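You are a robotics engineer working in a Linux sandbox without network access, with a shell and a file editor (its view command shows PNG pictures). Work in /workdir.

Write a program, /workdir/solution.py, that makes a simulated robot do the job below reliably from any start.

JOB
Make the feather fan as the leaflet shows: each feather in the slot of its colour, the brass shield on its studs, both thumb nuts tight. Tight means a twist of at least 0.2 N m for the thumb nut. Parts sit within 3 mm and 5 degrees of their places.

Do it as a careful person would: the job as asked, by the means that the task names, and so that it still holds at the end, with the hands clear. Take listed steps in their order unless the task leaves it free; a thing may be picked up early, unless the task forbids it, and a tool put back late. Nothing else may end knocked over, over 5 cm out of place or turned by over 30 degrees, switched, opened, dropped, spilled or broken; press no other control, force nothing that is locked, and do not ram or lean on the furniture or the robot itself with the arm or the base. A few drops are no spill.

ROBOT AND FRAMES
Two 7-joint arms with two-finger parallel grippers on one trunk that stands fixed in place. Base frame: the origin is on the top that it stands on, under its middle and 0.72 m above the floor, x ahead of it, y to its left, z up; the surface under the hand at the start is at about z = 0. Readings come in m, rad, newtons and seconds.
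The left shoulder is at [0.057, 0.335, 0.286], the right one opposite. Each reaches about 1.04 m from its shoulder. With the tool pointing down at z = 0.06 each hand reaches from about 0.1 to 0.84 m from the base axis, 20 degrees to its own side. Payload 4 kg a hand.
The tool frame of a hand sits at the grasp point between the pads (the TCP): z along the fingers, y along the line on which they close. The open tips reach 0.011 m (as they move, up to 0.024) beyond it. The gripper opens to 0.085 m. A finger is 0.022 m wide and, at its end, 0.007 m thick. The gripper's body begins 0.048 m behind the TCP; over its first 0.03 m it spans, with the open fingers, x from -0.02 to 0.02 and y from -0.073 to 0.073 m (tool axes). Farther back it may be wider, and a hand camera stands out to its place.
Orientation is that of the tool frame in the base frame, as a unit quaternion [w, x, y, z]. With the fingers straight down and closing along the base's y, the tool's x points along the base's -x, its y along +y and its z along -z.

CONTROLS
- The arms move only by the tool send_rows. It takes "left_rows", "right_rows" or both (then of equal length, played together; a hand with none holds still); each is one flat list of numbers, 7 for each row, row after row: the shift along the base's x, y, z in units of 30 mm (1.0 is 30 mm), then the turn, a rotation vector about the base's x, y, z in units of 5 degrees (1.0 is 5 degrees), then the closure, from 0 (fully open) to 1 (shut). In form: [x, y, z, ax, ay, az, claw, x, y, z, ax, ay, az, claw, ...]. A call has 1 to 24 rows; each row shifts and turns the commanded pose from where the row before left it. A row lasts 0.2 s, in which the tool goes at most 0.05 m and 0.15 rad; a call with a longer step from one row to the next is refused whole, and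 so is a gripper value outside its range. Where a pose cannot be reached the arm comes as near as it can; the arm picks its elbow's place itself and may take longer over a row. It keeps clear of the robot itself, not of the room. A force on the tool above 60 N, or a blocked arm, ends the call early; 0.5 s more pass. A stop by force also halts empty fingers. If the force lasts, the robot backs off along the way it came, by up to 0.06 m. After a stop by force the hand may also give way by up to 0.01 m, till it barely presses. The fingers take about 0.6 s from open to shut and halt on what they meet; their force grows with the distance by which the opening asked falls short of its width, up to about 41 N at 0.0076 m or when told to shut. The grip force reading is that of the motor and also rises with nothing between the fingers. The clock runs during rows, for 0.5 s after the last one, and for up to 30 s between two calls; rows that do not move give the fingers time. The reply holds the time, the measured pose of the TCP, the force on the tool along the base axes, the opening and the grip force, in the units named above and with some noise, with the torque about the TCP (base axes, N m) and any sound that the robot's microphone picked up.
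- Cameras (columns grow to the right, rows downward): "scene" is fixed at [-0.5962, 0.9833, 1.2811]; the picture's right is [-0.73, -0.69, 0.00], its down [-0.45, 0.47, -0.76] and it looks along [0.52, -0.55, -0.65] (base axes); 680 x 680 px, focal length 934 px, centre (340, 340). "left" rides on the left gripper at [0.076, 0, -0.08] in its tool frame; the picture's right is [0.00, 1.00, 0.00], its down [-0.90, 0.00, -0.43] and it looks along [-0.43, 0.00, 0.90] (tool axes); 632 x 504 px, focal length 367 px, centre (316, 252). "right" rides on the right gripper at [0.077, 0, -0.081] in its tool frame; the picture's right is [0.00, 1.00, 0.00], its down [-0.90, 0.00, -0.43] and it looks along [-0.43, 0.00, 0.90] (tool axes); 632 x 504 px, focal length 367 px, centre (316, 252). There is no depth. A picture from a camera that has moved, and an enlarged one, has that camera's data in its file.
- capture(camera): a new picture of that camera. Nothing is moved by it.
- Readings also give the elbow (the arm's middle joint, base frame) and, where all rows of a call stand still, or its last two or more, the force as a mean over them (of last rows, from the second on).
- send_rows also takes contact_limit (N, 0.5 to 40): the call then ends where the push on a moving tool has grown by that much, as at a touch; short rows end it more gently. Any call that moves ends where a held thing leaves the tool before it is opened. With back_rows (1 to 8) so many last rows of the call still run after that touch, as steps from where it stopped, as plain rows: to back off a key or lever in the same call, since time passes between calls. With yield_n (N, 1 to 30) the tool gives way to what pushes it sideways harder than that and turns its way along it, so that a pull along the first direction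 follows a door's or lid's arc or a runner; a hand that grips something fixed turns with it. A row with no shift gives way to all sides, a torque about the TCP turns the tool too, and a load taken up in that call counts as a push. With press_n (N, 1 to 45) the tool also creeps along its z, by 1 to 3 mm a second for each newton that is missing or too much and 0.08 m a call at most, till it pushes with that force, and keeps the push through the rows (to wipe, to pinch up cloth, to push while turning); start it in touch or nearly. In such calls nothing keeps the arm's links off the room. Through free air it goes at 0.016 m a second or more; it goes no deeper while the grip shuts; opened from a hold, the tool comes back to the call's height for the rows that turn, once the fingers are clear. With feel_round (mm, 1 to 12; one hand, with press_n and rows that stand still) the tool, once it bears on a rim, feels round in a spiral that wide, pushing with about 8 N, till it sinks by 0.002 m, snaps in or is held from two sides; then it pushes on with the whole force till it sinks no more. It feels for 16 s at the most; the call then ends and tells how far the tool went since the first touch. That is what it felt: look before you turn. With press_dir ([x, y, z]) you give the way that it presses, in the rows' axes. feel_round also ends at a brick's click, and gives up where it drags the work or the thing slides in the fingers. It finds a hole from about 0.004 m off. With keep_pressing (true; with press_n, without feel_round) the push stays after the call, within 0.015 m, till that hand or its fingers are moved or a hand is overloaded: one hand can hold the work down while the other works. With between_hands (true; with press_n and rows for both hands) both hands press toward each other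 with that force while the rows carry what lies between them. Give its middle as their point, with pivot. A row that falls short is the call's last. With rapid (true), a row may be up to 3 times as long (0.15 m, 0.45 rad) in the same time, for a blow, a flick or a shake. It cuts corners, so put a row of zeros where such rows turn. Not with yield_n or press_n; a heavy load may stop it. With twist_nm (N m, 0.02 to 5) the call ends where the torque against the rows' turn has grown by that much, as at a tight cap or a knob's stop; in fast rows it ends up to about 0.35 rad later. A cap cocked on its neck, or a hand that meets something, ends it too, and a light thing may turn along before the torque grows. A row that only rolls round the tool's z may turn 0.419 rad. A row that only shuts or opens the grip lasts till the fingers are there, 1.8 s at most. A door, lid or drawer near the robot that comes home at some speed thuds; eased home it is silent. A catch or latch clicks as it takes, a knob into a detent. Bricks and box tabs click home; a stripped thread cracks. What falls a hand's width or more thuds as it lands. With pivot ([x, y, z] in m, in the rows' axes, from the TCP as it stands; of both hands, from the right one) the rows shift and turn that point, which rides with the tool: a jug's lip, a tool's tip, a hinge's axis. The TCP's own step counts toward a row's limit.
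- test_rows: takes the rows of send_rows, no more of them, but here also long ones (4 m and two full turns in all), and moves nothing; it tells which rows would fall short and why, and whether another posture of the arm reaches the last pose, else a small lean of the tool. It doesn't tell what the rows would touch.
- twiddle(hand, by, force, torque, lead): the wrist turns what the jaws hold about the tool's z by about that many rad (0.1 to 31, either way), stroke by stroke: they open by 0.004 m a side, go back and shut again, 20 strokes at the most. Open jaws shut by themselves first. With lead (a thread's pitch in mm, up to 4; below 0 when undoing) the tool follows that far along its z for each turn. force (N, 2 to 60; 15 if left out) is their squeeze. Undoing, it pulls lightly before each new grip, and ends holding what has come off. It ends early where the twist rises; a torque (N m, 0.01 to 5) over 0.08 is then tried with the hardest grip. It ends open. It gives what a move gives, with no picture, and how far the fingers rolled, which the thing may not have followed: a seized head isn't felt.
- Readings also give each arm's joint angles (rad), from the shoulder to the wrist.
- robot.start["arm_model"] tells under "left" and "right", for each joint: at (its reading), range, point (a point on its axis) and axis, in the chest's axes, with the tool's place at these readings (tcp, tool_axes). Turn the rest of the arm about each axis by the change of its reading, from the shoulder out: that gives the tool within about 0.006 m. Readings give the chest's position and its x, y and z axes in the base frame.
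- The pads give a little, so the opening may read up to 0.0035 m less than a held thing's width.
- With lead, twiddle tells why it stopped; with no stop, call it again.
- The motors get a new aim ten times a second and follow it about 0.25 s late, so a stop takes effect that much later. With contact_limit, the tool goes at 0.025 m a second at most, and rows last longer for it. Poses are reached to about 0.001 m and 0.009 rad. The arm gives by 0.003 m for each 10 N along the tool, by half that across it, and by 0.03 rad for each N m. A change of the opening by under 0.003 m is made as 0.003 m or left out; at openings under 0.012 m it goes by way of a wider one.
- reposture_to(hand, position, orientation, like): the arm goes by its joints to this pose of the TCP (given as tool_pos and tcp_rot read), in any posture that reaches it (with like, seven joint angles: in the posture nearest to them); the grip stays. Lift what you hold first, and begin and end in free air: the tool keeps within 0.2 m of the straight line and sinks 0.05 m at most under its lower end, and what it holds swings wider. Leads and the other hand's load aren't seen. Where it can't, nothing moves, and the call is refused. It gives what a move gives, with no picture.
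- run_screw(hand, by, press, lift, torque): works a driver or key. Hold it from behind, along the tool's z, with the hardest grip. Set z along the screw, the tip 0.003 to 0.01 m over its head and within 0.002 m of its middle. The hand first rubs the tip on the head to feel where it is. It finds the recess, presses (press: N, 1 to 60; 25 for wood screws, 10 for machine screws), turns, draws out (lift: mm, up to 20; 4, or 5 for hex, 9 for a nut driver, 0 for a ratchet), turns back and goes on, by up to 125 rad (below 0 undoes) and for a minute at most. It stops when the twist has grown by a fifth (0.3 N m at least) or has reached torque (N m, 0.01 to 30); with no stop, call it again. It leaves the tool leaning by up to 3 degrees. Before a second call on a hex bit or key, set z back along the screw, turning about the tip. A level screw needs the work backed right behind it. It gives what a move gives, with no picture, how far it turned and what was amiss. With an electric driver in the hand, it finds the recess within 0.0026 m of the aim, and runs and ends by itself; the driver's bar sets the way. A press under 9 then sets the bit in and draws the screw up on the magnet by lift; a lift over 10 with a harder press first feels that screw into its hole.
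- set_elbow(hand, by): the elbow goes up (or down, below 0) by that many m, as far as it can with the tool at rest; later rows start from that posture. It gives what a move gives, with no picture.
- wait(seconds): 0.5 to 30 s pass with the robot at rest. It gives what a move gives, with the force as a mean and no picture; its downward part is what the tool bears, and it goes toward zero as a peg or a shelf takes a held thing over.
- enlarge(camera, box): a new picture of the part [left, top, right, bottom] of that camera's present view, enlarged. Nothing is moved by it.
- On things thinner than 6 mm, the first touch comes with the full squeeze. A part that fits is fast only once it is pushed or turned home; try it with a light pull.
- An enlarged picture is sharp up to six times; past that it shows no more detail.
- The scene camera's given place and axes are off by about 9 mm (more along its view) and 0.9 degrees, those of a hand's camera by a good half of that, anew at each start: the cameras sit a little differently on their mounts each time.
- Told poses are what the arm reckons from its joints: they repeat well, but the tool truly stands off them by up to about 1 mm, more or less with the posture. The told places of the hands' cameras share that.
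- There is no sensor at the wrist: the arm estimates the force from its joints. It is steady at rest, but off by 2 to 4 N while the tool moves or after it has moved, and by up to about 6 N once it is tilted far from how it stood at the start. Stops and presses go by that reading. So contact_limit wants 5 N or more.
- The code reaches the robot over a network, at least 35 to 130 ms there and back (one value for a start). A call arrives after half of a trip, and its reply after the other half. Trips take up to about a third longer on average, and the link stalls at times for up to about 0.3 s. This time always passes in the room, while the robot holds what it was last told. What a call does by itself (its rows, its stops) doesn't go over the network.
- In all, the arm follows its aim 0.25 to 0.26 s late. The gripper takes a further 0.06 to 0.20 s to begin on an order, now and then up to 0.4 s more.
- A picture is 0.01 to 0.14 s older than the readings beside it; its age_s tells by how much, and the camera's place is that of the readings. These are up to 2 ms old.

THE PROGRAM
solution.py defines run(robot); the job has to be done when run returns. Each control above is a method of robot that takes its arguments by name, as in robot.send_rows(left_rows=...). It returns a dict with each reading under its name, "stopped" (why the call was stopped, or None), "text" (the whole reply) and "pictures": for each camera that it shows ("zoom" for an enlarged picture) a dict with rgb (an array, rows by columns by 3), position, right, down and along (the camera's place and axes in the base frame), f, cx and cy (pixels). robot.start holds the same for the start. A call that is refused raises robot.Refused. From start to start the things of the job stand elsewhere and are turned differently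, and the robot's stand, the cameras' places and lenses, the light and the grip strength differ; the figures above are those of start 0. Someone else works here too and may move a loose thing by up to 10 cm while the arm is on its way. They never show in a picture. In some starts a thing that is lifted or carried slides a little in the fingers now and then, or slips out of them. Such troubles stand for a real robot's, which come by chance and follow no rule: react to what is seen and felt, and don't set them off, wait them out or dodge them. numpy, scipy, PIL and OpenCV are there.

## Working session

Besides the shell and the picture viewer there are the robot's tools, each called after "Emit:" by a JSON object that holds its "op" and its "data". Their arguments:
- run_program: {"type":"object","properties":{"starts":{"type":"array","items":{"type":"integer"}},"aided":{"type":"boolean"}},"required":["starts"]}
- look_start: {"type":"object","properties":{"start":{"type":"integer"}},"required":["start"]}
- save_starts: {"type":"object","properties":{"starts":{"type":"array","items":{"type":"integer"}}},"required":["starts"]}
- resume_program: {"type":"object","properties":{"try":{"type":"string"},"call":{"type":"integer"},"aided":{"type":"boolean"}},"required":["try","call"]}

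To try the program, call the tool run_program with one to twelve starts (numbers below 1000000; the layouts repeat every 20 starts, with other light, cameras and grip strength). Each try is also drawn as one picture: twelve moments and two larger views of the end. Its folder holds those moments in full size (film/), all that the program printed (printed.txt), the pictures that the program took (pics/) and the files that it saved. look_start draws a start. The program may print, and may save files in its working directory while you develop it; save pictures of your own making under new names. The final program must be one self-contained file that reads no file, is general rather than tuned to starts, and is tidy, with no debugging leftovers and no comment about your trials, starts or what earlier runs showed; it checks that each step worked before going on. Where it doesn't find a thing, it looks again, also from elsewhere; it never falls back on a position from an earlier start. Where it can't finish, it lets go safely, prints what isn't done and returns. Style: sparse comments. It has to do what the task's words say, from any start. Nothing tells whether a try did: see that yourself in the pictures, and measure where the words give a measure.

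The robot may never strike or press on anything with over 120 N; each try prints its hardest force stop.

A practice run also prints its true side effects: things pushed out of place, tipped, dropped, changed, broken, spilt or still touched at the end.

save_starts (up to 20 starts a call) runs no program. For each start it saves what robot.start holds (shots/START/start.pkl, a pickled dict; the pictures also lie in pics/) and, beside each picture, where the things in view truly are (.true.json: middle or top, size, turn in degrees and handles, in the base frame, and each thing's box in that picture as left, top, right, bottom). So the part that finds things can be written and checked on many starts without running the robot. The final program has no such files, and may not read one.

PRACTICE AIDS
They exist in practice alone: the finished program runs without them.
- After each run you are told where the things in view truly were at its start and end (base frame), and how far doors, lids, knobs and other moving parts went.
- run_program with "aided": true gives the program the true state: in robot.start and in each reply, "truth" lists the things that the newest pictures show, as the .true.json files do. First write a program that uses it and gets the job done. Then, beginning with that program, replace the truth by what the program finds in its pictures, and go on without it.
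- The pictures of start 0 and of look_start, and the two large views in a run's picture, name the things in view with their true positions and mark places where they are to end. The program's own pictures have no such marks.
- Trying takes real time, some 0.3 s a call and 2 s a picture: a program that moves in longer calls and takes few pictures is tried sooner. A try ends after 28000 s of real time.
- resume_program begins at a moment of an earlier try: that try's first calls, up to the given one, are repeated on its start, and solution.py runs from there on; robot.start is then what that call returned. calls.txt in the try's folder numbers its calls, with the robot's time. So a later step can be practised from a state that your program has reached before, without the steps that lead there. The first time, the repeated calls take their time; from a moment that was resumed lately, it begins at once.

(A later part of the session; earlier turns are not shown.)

```bash
cd /workdir/dev; sed -n 290,420p j1.py
```

```text
                    return seat
            # A tip that touches early lies farther along the camera's line of sight than it seemed.
            first_miss = first_miss or TANG - .001 - height()
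            rig.move(hand, (TANG + .005 - height()) * seat[:3, 2])
            if entered:
                gripped = self.sight_tang(hand, colour, gripped, (-.001, -.006))
        raise Mishap(f'the {colour} feather does not go in')

    def rock(self, hand, seat):
        """Frees a jammed tang by leaning to and fro about the slot's mouth under a light push."""
        tool, mouth = self.rig.pose(hand), shift(*seat[:3, 3])
        leans = [mouth @ turn(tool[:3, 1], angle) @ inv(mouth) @ tool for angle in (3.5, -3.5, 2, 0)]
        self.rig.glide(hand, *leans, step=.0007, press_n=9, press_dir=(-seat[:3, 2]).tolist())

    def sight_tang(self, hand, colour, gripped, slides=(.002, .007)):
        """Finds how the feather sits between the fingers; it may have slid and turned since it sat as gripped."""
        tool, look = self.rig.pose(hand), TANG_FACES + 2 * [COLLAR[colour]]
        picture = self.cameras.take(hand, apply(self.held(hand), -.003 * Z), .075, masks=2)
        fit = lambda pose, spread=(1.2, 1, 1.2, 1.5, 2.5, 1.5): align([picture], look, pose, spread, tool @ PADS)
        slips = [fit(tool @ PADS @ turn(Y, lean) @ inv(PADS) @ gripped @ shift(z=-slide), (2, 1, 2, 2, 4, 2))
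                 for lean, slide in product((-7, 0, 7, 14), slides)]
        (steady, seen), (slipped, better) = fit(tool @ gripped), fit(best_of(slips)[0])
        self.rig.load[hand].pose = inv(tool) @ (slipped if better > seen + .13 else steady)
        return self.rig.load[hand].pose

    def sight_socket(self, hand, colour, socket):
        picture = self.look(hand, socket.pose[:3, 3], .11)
        picture.hide(FEATHERS[colour].look, self.held(hand))
        if socket.colour:
            starts = self.foot, align([picture], DOTS, self.foot, (3, 3, 1, 0, 0, 0))[0]
            foot, seen = best_of(align([picture], ARCH_MARKS, T, (1, 1, .6, 0, 0, 0)) for T in starts)
            seat = foot @ inv(self.foot) @ socket.pose
        else:
            seat, seen = align([picture], HOLE_MARKS, find_hole([picture], socket.pose), (.6, .6, .5, 0, 0, 0))
        if seen < .15:
            raise Mishap('the slot is not where it was')
        return seat

    def recover(self, colour):
        """Finds a feather that is in none of the known places and brings it nearer to its slot, if it can."""
        for pictures, area in self.searches():
            fit = lambda T: align(pictures, FEATHERS[colour].look, T, (3, 3, 3, 3, 3, 12), T @ shift(z=.03))
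            empty = [s for s in self.holes + self.slots if not s.holds]
            for score, T in find_standing(pictures, area, colour) if len(self.holes) < len(self.slots) else ():
                if score > .6 and all(norm(T[:3, 3] - hole.pose[:3, 3]) > .03 for hole in self.holes):
                    empty.append(Socket(frame(self.holes[0].pose[:3, :3], T[:3, 3])))
            leads = [fit(T) for score, T in find_in_sockets(pictures, empty, colour) if score > .4]
            for hidden in ([], FOOT_BULK):
                found = find_feather([picture.hide(hidden, self.foot) for picture in pictures], area, colour)
                fits = [fit(T) for score, T in found if score > .5 and T[0, 3] < self.far() - .02]
                leads += sorted(fits, key=lambda fit: -fit[1])[:2]
            for pose, seen in sorted(leads, key=lambda fit: -fit[1]):
                middle = apply(pose, .05 * Z)
                if seen > .15 and all(norm(middle - other) > .03 for other in self.tried):
                    self.tried.append(middle)
                    pose, seen = self.examine(colour, pose, empty)
                    if seen > .3:
                        moved = self.adopt(colour, pose, empty) or self.redraw(colour, pose) or self.pick_up(colour, pose)
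                        self.tried = []
                        return moved
        self.tried = []
        raise Mishap(f'a {colour} feather is not to be found')

    def close_views(self, point, size):
        places = [(point, *view, .32) for view in ((0, -22), (-60, 5), (60, 5), (0, 10), (-120, 0), (120, 0))]
        return list(islice(self.views(HANDS[int(point[1] < 0)], places, size), 3))

    def examine(self, colour, pose, sockets):
        middle = apply(pose, .05 * Z)
        pictures = self.close_views(middle, .3)
        if len(pictures) < 2:
            return pose, 0
        found = find_feather(pictures, around(middle, .1), colour)[:4] + find_in_sockets(pictures, sockets, colour)
        starts = [T @ turn(Z, roll) for T in [pose] + [T for _, T in found] for roll in range(0, 180, 30)]
        pose, seen = pin_down(pictures, feather_probes(colour), FEATHERS[colour].look, starts, (3, 3, 3, 3, 3, 6))
        return pose @ turn(Z, 180 * (pose[0, 0] < 0)), seen

    def adopt(self, colour, pose, sockets):
        """Takes note of a feather that stands well in a socket where it may be."""
        for socket in sockets:
            off = inv(socket.feather_pose()) @ pose
            if socket.colour in (None, colour) and off.diagonal().min() > .97 and norm(off[:3, 3]) < .006:
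                if off[2, 3] < (.0007 if socket.colour else .003):
                    socket.holds = colour
                    self.holes += [socket] * (socket not in self.holes + self.slots)
                    return True
        return False

    def open_sockets(self, colour):
        sockets = self.holes + [s for s in [self.bound_for] if s and s.colour == colour]
        return [socket for socket in sockets if not socket.holds]

    def redraw(self, colour, pose):
        """Takes a feather that stands askew like one that stands in a socket."""
        if pose[2, 2] < .5:
            return False
        stray = Socket(pose, colour, holds=colour)
        planner, filled = self.planner([stray]), {s: s.holds for s in self.standing() + [stray]}
        ways = [(*planner.best_grasp(stray, target, filled), target) for target in self.open_sockets(colour)]
        _, way, target = min(ways, key=lambda way: way[0] - bool(way[2].colour), default=(0, None, None))
        if way:
            self.slots.append(stray)
            try:
                self.transfer(stray, target, way[0], feather_grasp(*way[1]))
            finally:
                self.slots.pop()
        return bool(way)

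    def pick_up(self, colour, pose):
        """Takes a lying feather to an empty socket or, if no grasp serves for both, to a better place to lie."""
        rig, world = self.rig, self.world()
        floor = BOARD if apply(pose, .015 * Z)[2] > BOARD + .002 else 0
        sockets, ways = self.open_sockets(colour) if abs(pose[2, 1]) < .4 else [], []
        for tilt, heading, hand in product((30, 38, 45, 60, 90), range(0, 360, 15), HANDS):
            grasp = low_grasp(heading, tilt)
            if (pose @ grasp)[2, 2] < -.3 and (grade := self.grade(hand, approach(pose @ grasp), .018, world, floor)) > .1:
                ways.append((.3 * grade, hand, grasp, None, np.eye(4)))
                for socket, flip in product(sockets if tilt <= 45 else (), (np.eye(4), turn(Z, 180))):
                    both = min(grade, self.grade(hand, feather_path(socket.pose, flip @ grasp), RELEASE_OPENING, world))
                    if both > .1:
                        ways.append((both + .3 * grade - .2 * bool(socket.colour), hand, grasp, socket, flip))
                    if both == grade:
                        break
        if not ways:
            return self.drag(pose, world, floor)
        _, hand, grasp, socket, flip = max(ways, key=lambda way: way[0] + .05 * rig.random.random())
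        self.go(hand, approach(pose @ grasp), GRASP_OPENING)
        picture = self.look(hand, apply(pose, .02 * Z), .12)
        pose, _ = align([picture], FEATHERS[colour].look, pose, (1.5, 1.5, 1.5, 1, 1, 2), pose @ shift(z=.03))
        off, near, home = approach(pose @ grasp)
        rig.glide(hand, near, step=.01)
```

```bash
cd /workdir/dev; cat v1.py v2.py
```

```text
# ---- seeing

BINS = 121
# hue, its tolerance, and the least saturation
PAINTS = dict(red=(3, 11, .4), brown=(26, 6, .43), brass=(42, 8, .35), yellow=(51, 9, .35), green=(128, 22, .3),
              blue=(220, 20, .3), wood=(33, 8, .2))


def likeness(rgb, paint):
    hsv = cv2.cvtColor(np.float32(rgb).reshape(1, -1, 3), cv2.COLOR_RGB2HSV).reshape(rgb.shape)
    hue, saturation, value = np.moveaxis(hsv, -1, 0)
    if paint == 'dark':
        return np.clip(1.6 - 7 * value, 0, 1)
    if paint == 'shade':
        return 1 - value
    if paint in ('white', 'grey'):
        return np.clip(1.8 - 6 * saturation, 0, 1) * np.clip(6 * value - .6, 0, 1)
    middle, tolerance, least = PAINTS[paint]
    off = ((hue - middle + 180) % 360 - 180) / tolerance
    like = np.exp(-off ** 4) * np.clip(.5 + 4 * (saturation - least), 0, 1)
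    if paint == 'brass':
        glare = np.clip(6 * value - 3.4, 0, 1) * np.clip(3 * value - 2.3 + 8 * (rgb[..., 1] - rgb[..., 2]), 0, 1)
        return np.maximum(like, glare)
    return like


def colour_cast(rgb):
    pixels = rgb[::4, ::4].reshape(-1, 3).astype(float)
    tint = np.log(pixels[(pixels.min(1) > 30) & (pixels.max(1) < 250)])
    tint -= tint.mean(1, keepdims=True)
    grey = np.zeros(3)
    for reach in (.3, .2, .12, .08, .06, .06):
        grey = np.median(tint[norm(tint - grey, axis=1) < reach], 0)
    return np.exp(grey)


class Solid:
    """A convex piece of a part, or a flat mark on it that is seen from the side it faces."""

    def __init__(self, points, paint=None, facing=None):
        self.points, self.paint, self.facing = np.reshape(points, (-1, 3)), paint, facing
        self.planes = None if facing is not None else np.unique(ConvexHull(self.points).equations.round(7), axis=0)

    def hides(self, eye, points):
        height = self.planes[:, :3] @ eye + self.planes[:, 3] + .0002
        slope = (points - eye) @ self.planes[:, :3].T
        cross = -height / np.where(np.abs(slope) < 1e-12, 1e-12, slope)
        return np.where(slope < 0, cross, 0).max(1) < np.where(slope >= 0, cross, 1).min(1)


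def lathe(*profile):
    return np.array([[r * np.cos(a), r * np.sin(a), z] for r, z in profile for a in np.arange(24) * np.pi / 12])


def ring(radius, z=0., n=8):
    return lathe((radius, z))[::24 // n]


def box(xs, ys, zs):
    return np.array(list(product(xs, ys, zs)))


def mark(T, points, paint):
    return Solid(apply(T, points), paint, T[:3, 2])


def facets(points, paint):
    """A convex solid as its flat faces, so that the creases between them count as edges."""
    return [Solid(points[np.abs(points @ plane[:3] + plane[3]) < 1e-6], paint, plane[:3]) for plane in Solid(points).planes]


class Picture:
    def __init__(self, data, hand, mount, cast):
        self.hand = hand
        rgb = data['rgb'] / cast / 255
        # A burnt-out channel is brighter than it reads.
        rgb = np.where(data['rgb'] > 245, np.maximum(rgb, rgb[..., 1:2] * [1.08, 1, 1]), rgb)
        self.rgb = cv2.GaussianBlur(np.float32(rgb), None, .7)
        self.told = frame(Rot.from_matrix(np.c_[data['right'], data['down'], data['along']]).as_matrix(), data['position'])
        self.pose, self.f, self.centre = self.told @ mount, data['f'], np.array([data['cx'], data['cy']]) - .5
        self.clear = np.pad(np.ones(np.array(self.rgb.shape[:2]) - 6, np.uint8), 3)
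        self.maps = {}

    def hide(self, solids, pose):
        for solid in solids:
            points = apply(pose, solid.points)
            if apply(inv(self.pose), points)[:, 2].min() > .005:
                cv2.fillConvexPoly(self.clear, cv2.convexHull(np.int32(self.project(points).round())), 0)
        self.maps = {}
        return self

    def map(self, paint):
        if paint not in self.maps:
            like = likeness(self.rgb, paint)
            if paint == 'white':
                value = self.rgb.mean(2)
                around = cv2.medianBlur(np.uint8(200 * value), 2 * int(self.f / 9) + 1) / 200
                like = like * np.clip(4 * (value / (around + .02) - 1), 0, 1)
            self.maps[paint] = cv2.GaussianBlur(np.float32(like), None, 1.2) * self.clear
        return self.maps[paint]

    def pixels(self, points):
        u, v = np.moveaxis(self.project(points) + .5, -1, 0)
        return np.clip(v, 0, self.clear.shape[0] - 1).astype(int), np.clip(u, 0, self.clear.shape[1] - 1).astype(int)

    def project(self, points):
        local = (points - self.pose[:3, 3]) @ self.pose[:3, :3]
        return self.f * local[..., :2] / np.maximum(local[..., 2:], 1e-3) + self.centre

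    def outline(self, solids, pose):
        """Points on the visible edges of the solids, their outward normals in the picture, and their solids."""
        eye, found = apply(inv(pose), self.pose[:3, 3]), []
        for index, solid in enumerate(solids):
            if solid.facing is None or unit(eye - solid.points.mean(0)) @ solid.facing > .15:
                pixels = self.project(apply(pose, solid.points))
                hull = cv2.convexHull(np.float32(pixels), returnPoints=False)[:, 0]
                hull = np.r_[hull, hull[0]]
                sides = np.diff(pixels[hull], axis=0)
                way = np.r_[0, np.cumsum(norm(sides, axis=1))]
                n = int(np.clip(way[-1] / 7, 10, 80))
                stops = (np.arange(n) + .5) / n * way[-1]
                points = np.stack([np.interp(stops, way, axis) for axis in solid.points[hull].T], 1)
                normals = unit(sides[np.searchsorted(way, stops) - 1]) @ [[0, -1], [1, 0]]
                found.append(np.c_[points, normals, np.full(n, index)])
        found = np.vstack(found + [np.zeros((0, 6))])
        points = apply(pose, found[:, :3])
        seen = self.clear[self.pixels(points)] > 0
        for index, solid in enumerate(solids):
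            if solid.facing is None:
                seen &= ~solid.hides(eye, found[:, :3]) | (found[:, 5] == index)
        return points[seen], found[seen, 3:5], found[seen, 5].astype(int)

    def edges(self, points, normals, reach, paints):
        """How much like the edge of a thing of that paint each place across the outline looks."""
        across = normals[:, None] * (reach[:, None] * np.linspace(-1, 1, BINS))[..., None]
        line = np.float32(self.project(points)[:, None] + across)
        along = np.float32(normals[:, None, ::-1] * [-1, 1])
        rgb = sum(cv2.remap(self.rgb, line + k * along, None, cv2.INTER_LINEAR, borderMode=cv2.BORDER_REPLICATE)
                  for k in (-3, -1.5, 0, 1.5, 3)) / 5
        smooth = gaussian_filter1d(rgb, 3, axis=1, mode='nearest')
        step = 8 * norm(gaussian_filter1d(rgb, 3, axis=1, order=1, mode='nearest'), axis=2) / (smooth.mean(2) + .15)
        step /= step.max(1, keepdims=True) + .06
        inside = smooth[:, np.maximum(np.arange(BINS) - 9, 0)]
        for paint in set(paints) - {None}:
            step[paints == paint] *= .3 + .7 * likeness(inside[paints == paint], paint)
        return step


def align(pictures, solids, pose, spread, pivot=None, trust=.3):
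    """Fits a part's outline to the pictures. spread tells how far it may be off, along and about the axes of
    the pivot, in mm and degrees. Gives its pose and how well its outline was seen, from 0 to 1."""
    pivot = pose if pivot is None else pivot
    spread = np.array(spread) * np.repeat([.001, np.pi / 180], 3)
    moved = lambda change: pivot @ nudge(change * spread) @ inv(pivot) @ pose
    paints, random = np.array([solid.paint for solid in solids]), np.random.default_rng(0)
    mean, scatter = np.zeros(6), np.eye(6)
    for _ in range(4):
        here, tables, slopes = moved(mean), [], []
        for picture in pictures:
            points, normals, owner = picture.outline(solids, here)
            if len(points):
                steps = [picture.project(apply(moved(mean + d) @ inv(here), points)) for d in .01 * np.eye(6)]
                slope = ((np.array(steps) - picture.project(points)) * normals).sum(2).T * 100
                reach = np.maximum(3 * np.sqrt(((slope @ scatter) * slope).sum(1)), 9)
                tables.append(picture.edges(points, normals, reach, paints[owner]))
                slopes.append(slope / reach[:, None] * (BINS // 2))
        if not tables:
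            return pose, 0.
        table, slope, origin = np.pad(np.vstack(tables), ((0, 0), (1, 1))), np.vstack(slopes), mean
        rows = np.arange(len(table))
        read = lambda change: table[rows, np.clip((change - origin) @ slope.T + BINS / 2 + 1, 0, BINS + 1).astype(int)]
        wide = scatter
        for n in (3000, 600, 400, 300, 300):
            trials = np.vstack([mean, random.multivariate_normal(mean, scatter, n)])
            score = trust * read(trials).sum(1) - (trials ** 2).sum(1) / 2
            best = trials[np.argsort(-score)[:30]]
            mean, scatter = best[:15].mean(0), 1.5 * np.cov(best.T) + .02 * scatter
        scatter = 2 * scatter + .06 * wide
    return moved(mean), read(mean).sum() / (len(rows) + 8)


def best_of(fits):
    return max(fits, key=lambda fit: fit[1], default=(None, 0))


def share(pictures, points, paint):
    """How much of the paint the pictures show at each set of points."""
    pixels = [picture.pixels(points) for picture in pictures]
    shown = sum(picture.map(paint)[at].mean(-1) for picture, at in zip(pictures, pixels))
    return shown / np.maximum(sum(picture.clear[at].mean(-1) for picture, at in zip(pictures, pixels)), min(len(pictures), 1.5))


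def rate(pictures, probes, poses):
    """probes: (points, paint, weight) with the paint that a part shows there, or for a weight below 0 does not."""
    scores = []
    for T in np.array_split(np.float32(poses), len(poses) // 20000 + 1):
        scores.append(sum(weight * share(pictures, points @ T[:, :3, :3].transpose(0, 2, 1) + T[:, None, :3, 3], paint)
                          for points, paint, weight in probes))
    return np.hstack(scores)


def spots(pictures, paint, size, area, heights, n, pitch):
    """The n points of a grid over the area (two corners) that show a patch of the paint, no larger than size."""
    grid = np.stack(np.meshgrid(*[np.arange(a, b, pitch) for a, b in zip(*area)], heights), -1).reshape(-1, 1, 3)
    score = share(pictures, np.float32(grid), paint)
    grid, score = grid[score > .2], score[score > .2]
    return grid[np.argsort(share(pictures, np.float32(grid + ring(size)), paint) - score)[:n], 0]


def spread_out(places, turns, anchor):
    """Poses that have each of the turns and bring the anchor to each of the places."""
    poses = np.tile(np.array(turns), (len(places), 1, 1, 1))
    poses[..., :3, 3] = places[:, None] - poses[..., :3, :3] @ anchor
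    return poses.reshape(-1, 4, 4)


def search(pictures, probes, poses, spread, n):
    """The n best places for a part, with their scores, starting from many poses."""
    random, found = np.random.default_rng(0), []
    spread, middle = np.array(spread) * np.repeat([.001, np.pi / 180], 3), probes[0][0].mean(0)
    ends = np.c_[probes[0][0][[0, -1]], np.ones(2)].T
    apart = lambda a, b: norm((a - b)[..., :3, :] @ ends, axis=-2).max(-1) > .015
    poses = poses[np.argsort(-rate(pictures, probes, poses))] if len(poses) else poses
    while len(poses) and len(found) < 2 * n + 4:
        best, poses = poses[0], poses[apart(poses, poses[0])]
        for scale in .8 ** np.arange(8):
            change = random.normal(0, scale * spread, (200, 6)) * (np.arange(200) > 0)[:, None]
            trials = np.tile(np.eye(4), (200, 1, 1))
            trials[:, :3, :3] = Rot.from_rotvec(change[:, 3:]).as_matrix()
            trials[:, :3, 3] = change[:, :3] + middle - trials[:, :3, :3] @ middle
            scores = rate(pictures, probes, best @ trials)
            best = best @ trials[scores.argmax()]
        found.append((scores.max(), best))
    found.sort(key=lambda entry: -entry[0])
    return [(score, T) for i, (score, T) in enumerate(found) if all(apart(T, better) for _, better in found[:i])][:n]


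def pin_down(pictures, probes, solids, starts, spread):
    """The best fit of a part's outline that is reached from any of several rough poses."""
    fits = []
    for start in starts:
        pose = search(pictures, probes, start[None], 1.5 * np.array(spread), 1)[0][1]
        for scale in (1, .5):
            pose, seen = align(pictures, solids, pose, scale * np.array(spread), pose @ shift(*probes[0][0].mean(0) / 2))
        fits.append((pose, seen))
    return best_of(fits)


# ---- how the parts look

def fingers(opening):
    return [Solid(box(*b)) for b in hand_boxes(opening)[:10] + [-.0007, .0007]]


def vane_edge(colour, margin=0.):
    t, half = np.array([(0, 2.5), (.25, 10), (.4, 14), (.55, 16.2), (.67, 16.6), (.8, 15), (.9, 12), (.97, 8), (1, 3)]).T
    return np.array([[0, side * (h / 1000 + margin), z] for side in (-1, 1)
                     for h, z in zip(half, .028 + t * (LENGTH[colour] - .028))])


COLLAR_AXIS = np.linspace((0, 0, .007), (0, 0, .022), 3)


def feather_probes(colour):
    edge, outside, collar = vane_edge(colour), vane_edge(colour, .006), COLLAR_AXIS
    return [(np.vstack([collar[:1], edge[[1, 10, 2, 11, 3, 12, 4, 13, 6, 15]] * [1, .55, 1]]), colour, .6), (collar, colour, .4),
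            (np.r_[outside[1:8:2], outside[10:17:2], [[0, 0, LENGTH[colour] + .007]]], colour, -.5),
            (np.r_[ring(.012, .012, 4), ring(.012, .03, 4)][1::2], colour, -.3), (-collar[:2], 'white', .2)]


DOTS = [mark(on_arch(x - .007, angle, .0752), lathe((.0032, 0)), colour) for x, row in ROWS for angle, colour in row.items()]
DOT_CENTRES = np.array([dot.points.mean(0) for dot in DOTS])
MOUTH = box((-.0032, .0032), (-.0042, .0042), [0])
ARCH_MARKS = DOTS + [mark(on_arch(x, angle), MOUTH, 'dark') for x, row in ROWS for angle in row]
FOOT_PROBES = [(np.array([m.points.mean(0) for m in ARCH_MARKS if m.paint == paint]), paint, weight)
               for paint, weight in dict(green=.2, blue=.2, yellow=.2, red=.2, dark=.2).items()]
FOOT_PROBES += [(points + [.014, 0, 0], paint, -weight) for points, paint, weight in FOOT_PROBES]
HOLE_MARKS = 2 * [mark(np.eye(4), .94 * MOUTH, None)] + [mark(np.eye(4), box((-.0128, .0128), (-.06, .06), [0]), 'wood')]
RIM = np.vstack([np.linspace(MOUTH[a], MOUTH[b], 4, endpoint=False) for a, b in ((0, 1), (1, 3), (3, 2), (2, 0))])
HOLE_PROBES = [(np.vstack([.4 * RIM, .75 * RIM]), 'shade', 1), (np.vstack([1.2 * RIM, 1.45 * RIM]), 'shade', -1)]
RACK_PROBES = HOLE_PROBES + [(box((-.01, .01), (-.015, .015), [0]), 'wood', .3), (box((-.016, .016), [0], [0]), 'wood', -.3)]
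FOOT_BULK = [Solid(box((-.067, .067), (-.122, .122), (BOARD, MARBLE))),
             Solid([on_arch(x, angle)[:3, 3] for x in (.008, .06) for angle in range(-70, 71, 10)])]
STUD_LOOK = [Solid(lathe((.003, 0), (.003, .015), (.0023, .016)) + stud, 'brass') for stud in STUDS]

TANG_FACES = facets(np.vstack([box((-.00253, .00253), (-.00353, .00353), (.0039 - TANG, .003)),
                               box((-.0011, .0011), (-.0019, .0019), [-TANG])]), 'grey')
COLLAR = {c: Solid(lathe((.004, .0025), (.006, .00465), (.006, .0255), (.0028, .03)), c) for c in LENGTH}
VANE = {c: Solid(np.vstack([vane_edge(c) + side * .0004 * X for side in (-1, 1)]), c) for c in LENGTH}

SHIELD_LOOK = [Solid(box((-.0197, .032), (-.082, .082), (0, .0025)), 'brass'),
               Solid([[x, .0463 * np.cos(a), .0026 + .0463 * np.sin(a)] for x in (.029, .032)
                      for a in np.linspace(0, np.pi, 17)], 'brass'),
               Solid(lathe((.009, .009), (.009, .019), (.0063, .022)), 'brass')]
SHIELD_LOOK += [mark(shift(-.006, y, .0025), lathe((.0037, 0)), None) for y in STUDS[:, 1]]
SHIELD_PROBES = [(box((-.015, .005, .024), (-.077, -.04, .04, .077), [.0025]), 'brass', 1),
                 (box([-.026], (-.07, -.03, .03, .07), [0]), 'brass', -.3), (box([.039], (-.07, .07), [0]), 'brass', -.2),
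                 (box((-.01, .02), (-.089, .089), [0]), 'brass', -.3), (box([-.006], STUDS[:, 1], [.002]), 'brass', -.2)]
NUT_LOOK = [Solid(lathe((.0123, 0), (.0128, -.001), (.0128, -.008), (.0123, -.009)), 'brass'),
            mark(np.eye(4), lathe((.0123, 0)), 'brass'), mark(np.eye(4), lathe((.0033, 0)), 'dark')]
NUT_PROBES = [(ring(.008), 'brass', .7), (np.zeros((1, 3)), 'dark', .3), (ring(.021, -.004), 'brass', -.6)]
YAWS = [turn(Z, a) for a in range(0, 360, 4)]


def find_foot(pictures, area):
    blue = FOOT_PROBES[1][0][0]
    poses = spread_out(spots(pictures, 'blue', .008, area, [blue[2]], 600, .002), YAWS, blue)
    return search(pictures, FOOT_PROBES, poses, (1.5, 1.5, 1.5, 0, 0, 2), 1)


def find_hole(pictures, pose):
    poses = np.array([pose @ shift(x, y) for x, y in product(np.linspace(-.006, .006, 13), repeat=2)])
    return search(pictures, HOLE_PROBES, poses, (.5, .5, 0, 0, 0, 0), 1)[0][1]


def find_standing(pictures, area, colour):
    probes = [(np.linspace((0, 0, .008), (0, 0, .024), 3), colour, .7), (ring(.0095), 'wood', .3), (ring(.012, .02), colour, -.4)]
    poses = spread_out(spots(pictures, colour, .012, area, [RACK + .018], 3000, .002), [np.eye(4)], .018 * Z)
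    return search(pictures, probes, poses, (1, 1, 0, 0, 0, 0), 4)


def find_feather(pictures, area, colour):
    turns = [yaw @ turn(Y, lean) @ turn(Z, roll) for yaw in YAWS[::2]
             for lean, roll in ((30, 45), (55, 0), (75, 0), (90, 0), (110, 0), (55, 90), (75, 90), (95, 90))]
    places = spots(pictures, colour, .025, area, BOARD + np.array([.003, .025, .05, .08, .11]), 600, .005)
    poses = spread_out(places, turns, .65 * LENGTH[colour] * Z)
    return search(pictures, feather_probes(colour), poses[poses[:, 2, 3] > 0], (3, 3, 4, 3, 4, 10), 6)


def find_in_sockets(pictures, sockets, colour):
    """A feather that stands in one of the sockets, if only by the tip of its tang."""
    poses = [socket.pose @ turn(X, a) @ turn(Y, b) @ shift(z=up)
             for socket, a, b, up in product(sockets, (-14, 0, 14), (-14, 0, 14), (0, .012))]
    return search(pictures, feather_probes(colour), np.array(poses), (1, 1, 2, 2, 2, 3), 1)


def find_shield(pictures, area):
    places = spots(pictures, 'brass', .04, area, BOARD + np.array([.0025, .0105, .025, .04]), 2000, .006)
    poses = spread_out(places, YAWS, np.array([0, .04, .0025]))
    leans = [np.eye(4), turn(X, 15), turn(X, -15), turn(Y, 22), turn(Y, -22)]
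    fits = [pin_down(pictures, SHIELD_PROBES, SHIELD_LOOK, level(T, T[2, 3]) @ leans, (4, 4, 6, 4, 6, 3))
            for score, T in search(pictures, SHIELD_PROBES, poses, (3, 3, 2, 2, 2, 2), 2) if score > .5]
    pose, seen = best_of(fits)
    if seen < .37 or pose[2, 2] < .8:
        return []
    return [level(pose, pose[2, 3]) if pose[2, 2] > .996 else pose]


def find_nuts(pictures, area):
    places = spots(pictures, 'brass', .022, area, NUT_HEIGHT + np.array([0, BOARD, MARBLE]), 6000, .0025)
    found = search(pictures, NUT_PROBES, spread_out(places, [np.eye(4)], .008 * X), (1, 1, 1, 0, 0, 0), 4)
    fits = [align(pictures, NUT_LOOK, T, (2, 2, 2, 0, 0, 0)) for score, T in found if score > .42]
    return [pose for pose, seen in fits if seen > .28]


# berth: the room it is given when carried; retakes: grasps that serve once it has been laid at the origin
Part = namedtuple('Part', 'name shape width berth retakes look colour number find rest', defaults=[None] * 4)
FEATHERS = {colour: Part(f'{colour} feather', feather_shape(colour), .0117, .022,
                         [turn(Z, yaw) @ shift(-.04, 0, .007) @ turn(Y, 90) @ low_grasp(0, 38) for yaw in (-8, 8)],
                         TANG_FACES + 2 * [COLLAR[colour]] + [VANE[colour]], colour) for colour in LENGTH}
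SHIELD = Part('shield', SHIELD_SHAPE, .0177, .007, [shield_grasp(heading, 8) for heading in (-15, 15)],
              SHIELD_LOOK, None, 1, find_shield, shift(z=.001))
NUT = Part('thumb nut', NUT_SHAPE, .0254, .01, [shift(z=NUT_HEIGHT) @ nut_grasp(heading, 8) for heading in (-30, 30)],
           NUT_LOOK, None, 2, find_nuts, shift(z=NUT_HEIGHT + .001))


def viewpoint(target, heading, tilt, distance):
    return shift(*target) @ pointing(heading, tilt) @ frame(CAMERA[:3, :3]) @ shift(z=-distance) @ inv(CAMERA)


def around(point, reach):
    return point[:2] - reach, point[:2] + reach


class Cameras:
    """The hands' cameras; mount is how far each truly sits off its told place."""

    def __init__(self, rig):
        self.rig, self.mount, self.cast = rig, dict.fromkeys(HANDS, np.eye(4)), {}

    def take(self, hand, at, size, masks=10):
        robot, tool = self.rig.robot, self.rig.pose(hand)
        lens = robot.start['pictures'][hand]
        whole, local = np.array(lens['rgb'].shape[1::-1]), apply(inv(tool @ CAMERA @ self.mount[hand]), at)
        half = whole / 2 * max(lens['f'] * size / abs(local[2]) / whole[0], 1 / 6)
        if half[0] < .45 * whole[0]:
            middle = np.clip(lens['f'] * local[:2] / local[2] + [lens['cx'], lens['cy']], half, whole - half)
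            reply = robot.enlarge(camera=hand, box=np.r_[middle - half, middle + half].astype(int).tolist())
        else:
            reply = robot.capture(camera=hand)
        data, = reply['pictures'].values()
        if hand not in self.cast:
            self.cast[hand] = colour_cast(data['rgb'])
        return Picture(data, hand, self.mount[hand], self.cast[hand]).hide(fingers(self.rig.opening(hand))[:masks], tool)

    def calibrate(self, hand, sightings, foot):
        """Fits the camera's mount and the foot's place to pictures of the coloured dots from several sides."""
        moved = lambda v: foot @ nudge([*v[6:8], 0, 0, 0, v[8]])

        def errors(v):
            for picture, _ in sightings:
                picture.pose = picture.told @ nudge(v)
            off = [(picture.project(apply(moved(v), DOT_CENTRES)) - dots) / picture.f for picture, dots in sightings]
            return np.r_[250 * np.ravel(off), 30 * v[:3], 20 * v[3:6]]

        best = least_squares(errors, np.zeros(9), x_scale=.01)
        if len(sightings) < 3 or best.fun.std() > .5:
            raise Mishap(f'the {hand} camera has no good views of the foot')
        self.mount[hand] = nudge(best.x)
        return moved(best.x)
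```

```bash
cd /workdir/dev; cat log.py start.py e24.py; cat dry.py dry2.py; cat fake.py
```

```text
# ======== dev only
import pickle, time, sys, os, traceback
np.set_printoptions(precision=1, suppress=True, linewidth=220)
LOG=open('log.txt','w',buffering=1); T0=time.time(); DEV=dict(n=0,truth=[],job=None,calls=0)
def clock(): return DEV['job'].rig.state['clock'] if DEV['job'] else 0
import builtins
def log(*a): builtins.print('%6.1f'%clock(),*a,file=LOG)
def vec(T): return np.r_[T[:3,3]*1000,np.degrees(Rot.from_matrix(T[:3,:3]).as_rotvec())]
def callers():
    f=sys._getframe(2); out=[]
    while f and len(out)<2:
        if not f.f_code.co_name.startswith(('<','w_')): out.append(f.f_code.co_name)
        f=f.f_back
    return '<'.join(out)
_align=align
def align(pictures,solids,pose,spread,pivot=None,trust=.3):
    out,seen=_align(pictures,solids,pose,spread,pivot,trust); who=callers(); DEV['n']+=1
    P=pose if pivot is None else pivot
    if who.startswith('sight_tang') and spread[0]==2 or who.startswith('pin_down'): DEV['n']-=1; return out,seen
    log('   align %d'%DEV['n'],who,'%.2f'%seen,vec(inv(P)@out@inv(pose)@P))
    keep(pictures,solids,pose,spread,pivot,out,seen,who); return out,seen
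def keep(pictures,solids,pose,spread,pivot,out,seen,who):
    ps=[dict(jpg=cv2.imencode('.jpg',np.uint8(np.clip(p.rgb*220,0,255)),[1,96])[1],clear=cv2.imencode('.png',p.clear)[1],pose=p.pose,told=p.told,f=p.f,centre=p.centre,hand=p.hand) for p in pictures]
    pickle.dump(dict(ps=ps,solids=[(s.points,s.paint,s.facing) for s in solids],pose=pose,spread=spread,pivot=pivot,out=out,seen=seen,who=who,truth=DEV['truth']),open('a%04d.pkl'%DEV['n'],'wb'))
_pin=pin_down
def pin_down(pictures,probes,solids,starts,spread):
    out,seen=_pin(pictures,probes,solids,starts,spread); DEV['n']+=1; who=callers(); log('   align %d'%DEV['n'],who,'%.2f'%seen,vec(out)); keep(pictures,solids,starts[0],spread,None,out,seen,who); return out,seen
_search=search
def search(pictures,probes,poses,spread,n):
    r=_search(pictures,probes,poses,spread,n); callers().startswith('pin_down') or log('   search',callers(),probes[0][1],[('%.2f'%s,*vec(T)[:3].round().astype(int).tolist()) for s,T in r]); return r
_share=share
def share(pictures,points,paint):
    r=_share(pictures,points,paint)
    if np.ndim(r)==0: log('   share %.2f'%r,paint)
    return r
class Spy:
    def __init__(s,r): s.r=r; s.start=r.start; s.Refused=r.Refused
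    def __getattr__(s,name):
        def w_call(**k):
            DEV['calls']+=1
            try: r=getattr(s.r,name)(**k)
            except s.r.Refused as e:
                log('   REFUSED',name,e,np.round(k.get('like',0),2).tolist(),DEV['job'].rig.joints(k['hand']).round(2).tolist() if 'hand' in k else ''); raise
            if r.get('pictures') and r.get('truth'): DEV['truth']=r['truth']
            if r.get('stopped'):
                h=k.get('hand') or ('left' if 'left_rows' in k else 'right')
                log('   stop',{a:b for a,b in k.items() if a in('contact_limit','twist_nm','feel_round')},r['stopped'][:18 if 'contact_limit' in k else 90],'F',r[h+'_force'],'o',r[h+'_opening'])
            return r
        return w_call
def wrap(cls,name,before=None,after=None):
    f=getattr(cls,name)
    def w_f(self,*a,**k):
        if before: before(self,*a,**k)
        try: r=f(self,*a,**k)
        except Mishap as e:
            if not getattr(e,'told',0): e.told=1; log('MISHAP',name,e,[self.rig.opening(h) for h in HANDS] if hasattr(self,'rig') else '')
            raise
        if after: after(self,r,*a,**k)
        return r
    setattr(cls,name,w_f)
def where(s): return s.angle if s.colour else (s.pose[:2,3]*1000).round().tolist()
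def off_truth(colour,T):
    c=apply(T,[0,0,(LENGTH[colour]-TANG)/2]); ts=[t for t in DEV['truth'] if t['name']==colour+' feather']
    if not ts: return 'unseen'
    t=min(ts,key=lambda t:norm(t['centre']-c)); return 'true-est %s yaw %s tilt %s'%(T[:3,:3].T@(t['centre']-c)*1000,t.get('yaw'),t.get('tilt'))
def gr(G): z=G[:3,2]; return int(round(np.degrees(np.arctan2(z[1],z[0])))),int(round(np.degrees(np.arccos(-z[2]))))
wrap(Job,'transfer',lambda j,s,t,h,g:log('##',s.holds,where(s),'->',where(t),h,gr(g),'call',DEV['calls'],'real %d'%(time.time()-T0)))
wrap(Job,'sight_socket',None,lambda j,r,h,c,s:log('   held',off_truth(c,j.held(h)),'o',j.rig.opening(h)))
wrap(Job,'insert',None,lambda j,r,h,c,s:log('   IN u=%.1f'%((inv(r)@j.held(h))[2,3]*1000)))
wrap(Job,'deliver',None,lambda j,r,h,c,s,g:log('   DONE',off_truth(c,s.pose)))
wrap(Job,'survey',None,lambda j,r:log('SURVEY foot',vec(j.foot),[vec(j.cameras.mount[h]) for h in HANDS],[(s.holds,*where(s)) for s in j.holes],vec(j.holes[0].pose),{k:[vec(T) for T in v] for k,v in j.loose.items()}))
wrap(Job,'examine',None,lambda j,r,c,p,s:log('   examined',vec(r[0]),off_truth(c,r[0])))
wrap(Rig,'seize',None,lambda g,r,h,c,p,G:log('   seized',h,gr(inv(g.load[h].pose)),g.opening(h),g.state[h+'_grasp_force']))
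wrap(Job,'fetch',None,lambda j,r,k,*a:log('   fetched',k.name,r[0],gr(r[1]),j.rig.opening(r[0])))
wrap(Job,'sight_nut',None,lambda j,r,h,a:log('   nut gap %.1f'%(r*1000),[(t['centre'],t.get('yaw'),t.get('tilt')) for t in DEV['truth'] if 'nut' in t['name'] and norm(t['centre'][:2]-a[:2,3])<.03]))
wrap(Job,'feel_round',None,lambda j,r,h:log('   felt',vec(j.held(h))))
wrap(Job,'rock',lambda j,h,s:log('   rock from %.1f'%((inv(s)@j.held(h))[2,3]*1000)),lambda j,r,h,s:log('   rocked to %.1f'%((inv(s)@j.held(h))[2,3]*1000),j.rig.state[h+'_force']))
for nm in 'recover pick_up drag redraw let_go set_down follow_foot follow_board shelve fit_shield start_nut tighten fill'.split():
    wrap(Job,nm,lambda j,*a,nm=nm:log('#',nm,'call',DEV['calls'],'real %d'%(time.time()-T0)))
wrap(Job,'adopt',None,lambda j,r,*a:log('   adopt',r))
wrap(Job,'release',None,lambda j,r,h,*a:log('   released',j.rig.asked[h]))
for nm in 'draw sight_racked sight_seated go'.split(): wrap(Job,nm)
_route=Rig.route
def w_route(self,hand,goal,world):
    r=_route(self,hand,goal,world)
    if self.load[hand] or r is None:
        qs=None if r is None else np.vstack([self.joints(hand),r])
        if r is None: log('   route',hand,None); return r
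        P=np.vstack([self.arms[hand].forward(np.linspace(a,b,12))[0][:,:3,3] for a,b in zip(qs,qs[1:])])
        log('   route',hand,len(r),'%.2f m'%norm(np.diff(P,axis=0),axis=1).sum(),'%.1f rad'%np.abs(np.diff(qs,axis=0)).max(1).sum(),'x %.2f-%.2f z<%.2f'%(P[:,0].min(),P[:,0].max(),P[:,2].max()),'q6 %.1f %.1f'%(qs[0,5],qs[-1,5]))
    return r
Rig.route=w_route
_init=Job.__init__
def w_init(self,robot): _init(self,robot); DEV['job']=self
Job.__init__=w_init
_run=run
def final(robot):
    j=DEV['job']; truth={}
    for cam in ('scene',)+HANDS:
        for t in robot.capture(camera=cam).get('truth') or []: truth[t['name'],tuple(t['centre'])]=t
    DEV['truth']=list(truth.values())
    for s in j.slots: log('END',s.angle,s.colour,off_truth(s.colour,s.pose))
    log('END',[(t['name'],t['centre'],t.get('yaw'),t.get('tilt')) for t in truth.values() if 'feather' not in t['name'] or 'leaflet' in t['name']])
def run(robot):
    log(os.getcwd()); robot=Spy(robot)
    try: (globals().get('experiment') or _run)(robot); final(robot)
    except Exception: log(traceback.format_exc()); print(traceback.format_exc()[-400:])
    log('real %d'%(time.time()-T0))
_print=print
def print(*a):
    (log if isinstance(a[0],Exception) else _print)(*a)
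START=int(os.getcwd().split('_start')[-1]) if '_start' in os.getcwd() else 0
RNG=np.random.default_rng(START); DROP=dict(p=0,at=None,last=False,left=99)
_travel=Rig.travel; _rep=Rig.reposture; _route2=Rig.route
def d_route(self,hand,goal,world):
    r=_route2(self,hand,goal,world); who=sys._getframe(3).f_code.co_name
    if r is not None and self.load[hand] and DROP['left']>0 and self.load[hand].width>.01 and not DROP.get('calm') and RNG.random()<DROP['p']:
        qs=np.vstack([self.joints(hand),r]); Q=np.vstack([np.linspace(a,b,20)[1:] for a,b in zip(qs,qs[1:])]); P=self.arms[hand].forward(Q)[0][:,:3,3]
        s=np.r_[0,np.cumsum(norm(np.diff(P,axis=0),axis=1))]; k=int(np.searchsorted(s,RNG.uniform(-.1,1.1)*s[-1]).clip(0,len(s)-1))
        DROP['left']-=1; DROP['at']=Q[k]; return list(r[:k//19])+[Q[k]]
    return r
def d_rep(self,hand,q,splits=2):
    ok=_rep(self,hand,q,splits)
    if DROP['at'] is not None and q is not None and np.allclose(q,DROP['at']):
        DROP['at']=None; DROP['calm']=True; log('@@ FORCED DROP at',vec(self.pose(hand)@self.load[hand].pose))
        self.robot.send_rows(**{hand+'_rows':[0,0,0,0,0,0,.5]}); r=self.robot.send_rows(**{hand+'_rows':[0,0,0,0,0,0,.5]*4+[0,0,0,0,0,0,1]})
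        self.take_in(r)
    return ok
Rig.route=d_route; Rig.reposture=d_rep
def calm(*a): DROP['calm']=False
wrap(Job,'transfer',calm); wrap(Job,'fetch',None,calm)
def odd(j,r):
    truth={}
    for cam in ('scene',)+HANDS:
        for t in j.rig.robot.capture(camera=cam).get('truth') or []: truth[t['name'],tuple(t['centre'])]=t
    known=[apply(s.feather_pose(),[0,0,(LENGTH[s.holds]-TANG)/2]) for s in j.standing()]
    log('   ODD',[(t['name'],t['centre'],t.get('yaw'),t.get('tilt')) for t in truth.values() if ('feather' in t['name'] and 'leaf' not in t['name'] and min([norm(k-t['centre']) for k in known]+[1])>.012) or (MODE=='brass' and t['name'] in('brass shield','thumb nut')) or ('marble' in t['name'] and norm(np.array(t['centre'][:2])-[.31,.085])>.002)])
wrap(Job,'follow_foot',None,odd)
MODE=MODES.get(START,'natural')
class TooLong(BaseException): pass
_take=Rig.take_in
def d_take(self,reply):
    if reply['clock']>LIMIT: raise TooLong()
    _take(self,reply)
Rig.take_in=d_take
def experiment(robot):
  try:
    if MODE=='natural': return _run(robot)
    job=Job(robot); ok=job.persist(job.survey)
    if MODE=='feathers':
        DROP.update(p=.3); ok=ok and job.persist(job.fill,job.rows[0]) and job.persist(job.fill,job.rows[1])
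    else:
        for step,p in (((job.fit_shield,),.45),((job.start_nut,0),1),((job.start_nut,1),1)):
            DROP.update(p=p,left=2); ok=ok and job.persist(*step)
    job.persist(job.withdraw); print(MODE,'ok',ok)
  except TooLong: print(MODE,'too long')
"""Dry run of the motions with ideal perception."""
import os; os.environ['OMP_NUM_THREADS']='1';os.environ['OPENBLAS_NUM_THREADS']='1'
import sys,time,numpy as np
os.makedirs('/tmp/f',exist_ok=True); os.chdir('/tmp/f')
sys.path[:0]=['/workdir','/workdir/dev']; import solution as S; from fake import Fake
from solution import *
class F2(Fake):
    want=.0117
    def send_rows(s,**k):
        r=Fake.send_rows(s,**k)
        for h in HANDS:
            if h+'_rows' in k: s.o[h]=max(.085*(1-k[h+'_rows'][-1]),s.want if k[h+'_rows'][-1]==1 else 0)
        return s.read()
class P:
    def __init__(s,h): s.hand=h
    def hide(s,*a): return s
def make(n):
    r=F2(n); S.Cameras.take=lambda self,h,*a,**k:P(h); S.share=lambda *a:1; S.align=lambda ps,so,pose,*a:(pose,.6)
    j=Job(Spy(r))
    return r,j
def know(j):
    j.move_foot(shift(.31,.085)); j.loose={SHIELD.name:[shift(.209,-.29,.017)],NUT.name:[shift(.215,y,.022) for y in (.27,.34)]}
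    j.holes=[Socket(shift(x,y,RACK),holds=c) for x,y,c in [(.3,.265,'brown'),(.3,.327,'red'),(.3,.389,'red'),(.38,.295,'brown'),(.38,.357,'green'),(.38,.419,'green'),(.3,-.235,'blue'),(.3,-.297,'yellow'),(.3,-.359,'blue'),(.38,-.265,'yellow'),(.38,-.327,'white')]]
    j.surveyed=True
if __name__=='__main__':
    r,j=make(int(sys.argv[1])); t=time.time()
    print([len(j.look_over(*o)) for o in OVERVIEWS],r.t)
    top=np.array([.337,.085,.075])
    for h in HANDS: print(h,[len(list(j.views(h,[(top,*v,.27)],.2))) for v in ((0,-22),(0,12),(-50,0),(50,0),(-90,0),(90,0))],r.t)
    know(j)
    for row in j.rows: j.fill(row); print(r.t,time.time()-t)
    r.want=.018; j.fit_shield(); r.want=.0254; j.sight_nut=lambda *a:0.
    for n in (0,1): j.start_nut(n); j.tighten()
    j.withdraw(); print(r.t,time.time()-t)
    import resource; print('MB',resource.getrusage(resource.RUSAGE_SELF).ru_maxrss/1000)
"""smoke test of a dev build: dry2.py MODE"""
import sys
exec(open('/workdir/dev/dry.py').read().split("if __name__")[0])
r,j=make(0); S.MODE=sys.argv[1]; S.LIMIT=3000
S.Job.survey=lambda self:know(self); S.Job.sight_dots=lambda self,*a:(self.foot,.5); S.find_hole=lambda ps,pose:pose
_seize=S.Rig.seize
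def sz(self,hand,part,*a): r.want=part.width; return _seize(self,hand,part,*a)
S.Rig.seize=sz; S.Job.sight_nut=lambda *a:0.
F2.capture=lambda s,**k:{'truth':[]}
S.run(r); print(open('/tmp/f/log.txt').read()[-600:])
"""Kinematic stand-in for the robot, to dry-run motion code offline."""
import os; os.environ['OMP_NUM_THREADS']='1';os.environ['OPENBLAS_NUM_THREADS']='1'
import sys,pickle,numpy as np
sys.path.insert(0,'/workdir'); import solution as S
class Fake:
    class Refused(Exception): pass
    def __init__(s,n):
        s.start=pickle.load(open(f'/workdir/shots/{n}/start.pkl','rb')); s.A={h:S.Arm(s.start,h) for h in S.HANDS}
        s.q={h:np.array(s.start[h+'_joint angles']) for h in S.HANDS}; s.o={h:.085 for h in S.HANDS}; s.t=0; s.ease=9
    def read(s):
        r=dict(clock=round(s.t,1),stopped=None,text='')
        for h in S.HANDS:
            T=s.A[h].forward(s.q[h])[0][0]; x,y,z,w=S.Rot.from_matrix(T[:3,:3]).as_quat()
            r.update({h+'_tool_pos':T[:3,3],h+'_tcp_rot':[w,x,y,z],h+'_opening':s.o[h],h+'_joint angles':s.q[h].round(2).tolist(),h+'_force':[0,0,0],h+'_ft_torque':[0,0,0],h+'_grasp_force':0,h+'_elbow':[0,0,0]})
            r[h+'_joint angles']=s.q[h].round(3).tolist()
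        return r
    def reposture_to(s,hand,position,orientation,like):
        s.t+=np.abs(like-s.q[hand]).max()/.33+.5; s.q[hand]=np.array(like); return s.read()
    def send_rows(s,**k):
        for h in S.HANDS:
            for r in np.reshape(k.get(h+'_rows',[]),(-1,7)):
                T=s.A[h].forward(s.q[h])[0][0]; T[:3,3]+=r[:3]*.03; T[:3,:3]=S.Rot.from_rotvec(r[3:6]*np.radians(5)).as_matrix()@T[:3,:3]
                s.q[h]=s.A[h].inverse(T,s.q[h])[0][0]; s.o[h]=max(.012,.085*(1-r[6])); s.t+=.2
                if s.A[h].ease(s.q[h])<.6: print('LOW EASE',h,s.q[h].round(2))
        s.t+=.6
        if k.get('feel_round'):
            T=s.A[h].forward(s.q[h])[0][0]; T[2,3]-=.0105; s.q[h]=s.A[h].inverse(T,s.q[h])[0][0]
        return s.read()
    def wait(s,seconds): s.t+=seconds; return s.read()
    def capture(s,**k): return dict(pictures={'x':None})
    enlarge=capture
if __name__=='__main__':
    os.makedirs('/tmp/f',exist_ok=True); os.chdir('/tmp/f'); S.run(Fake(int(sys.argv[1])))
```

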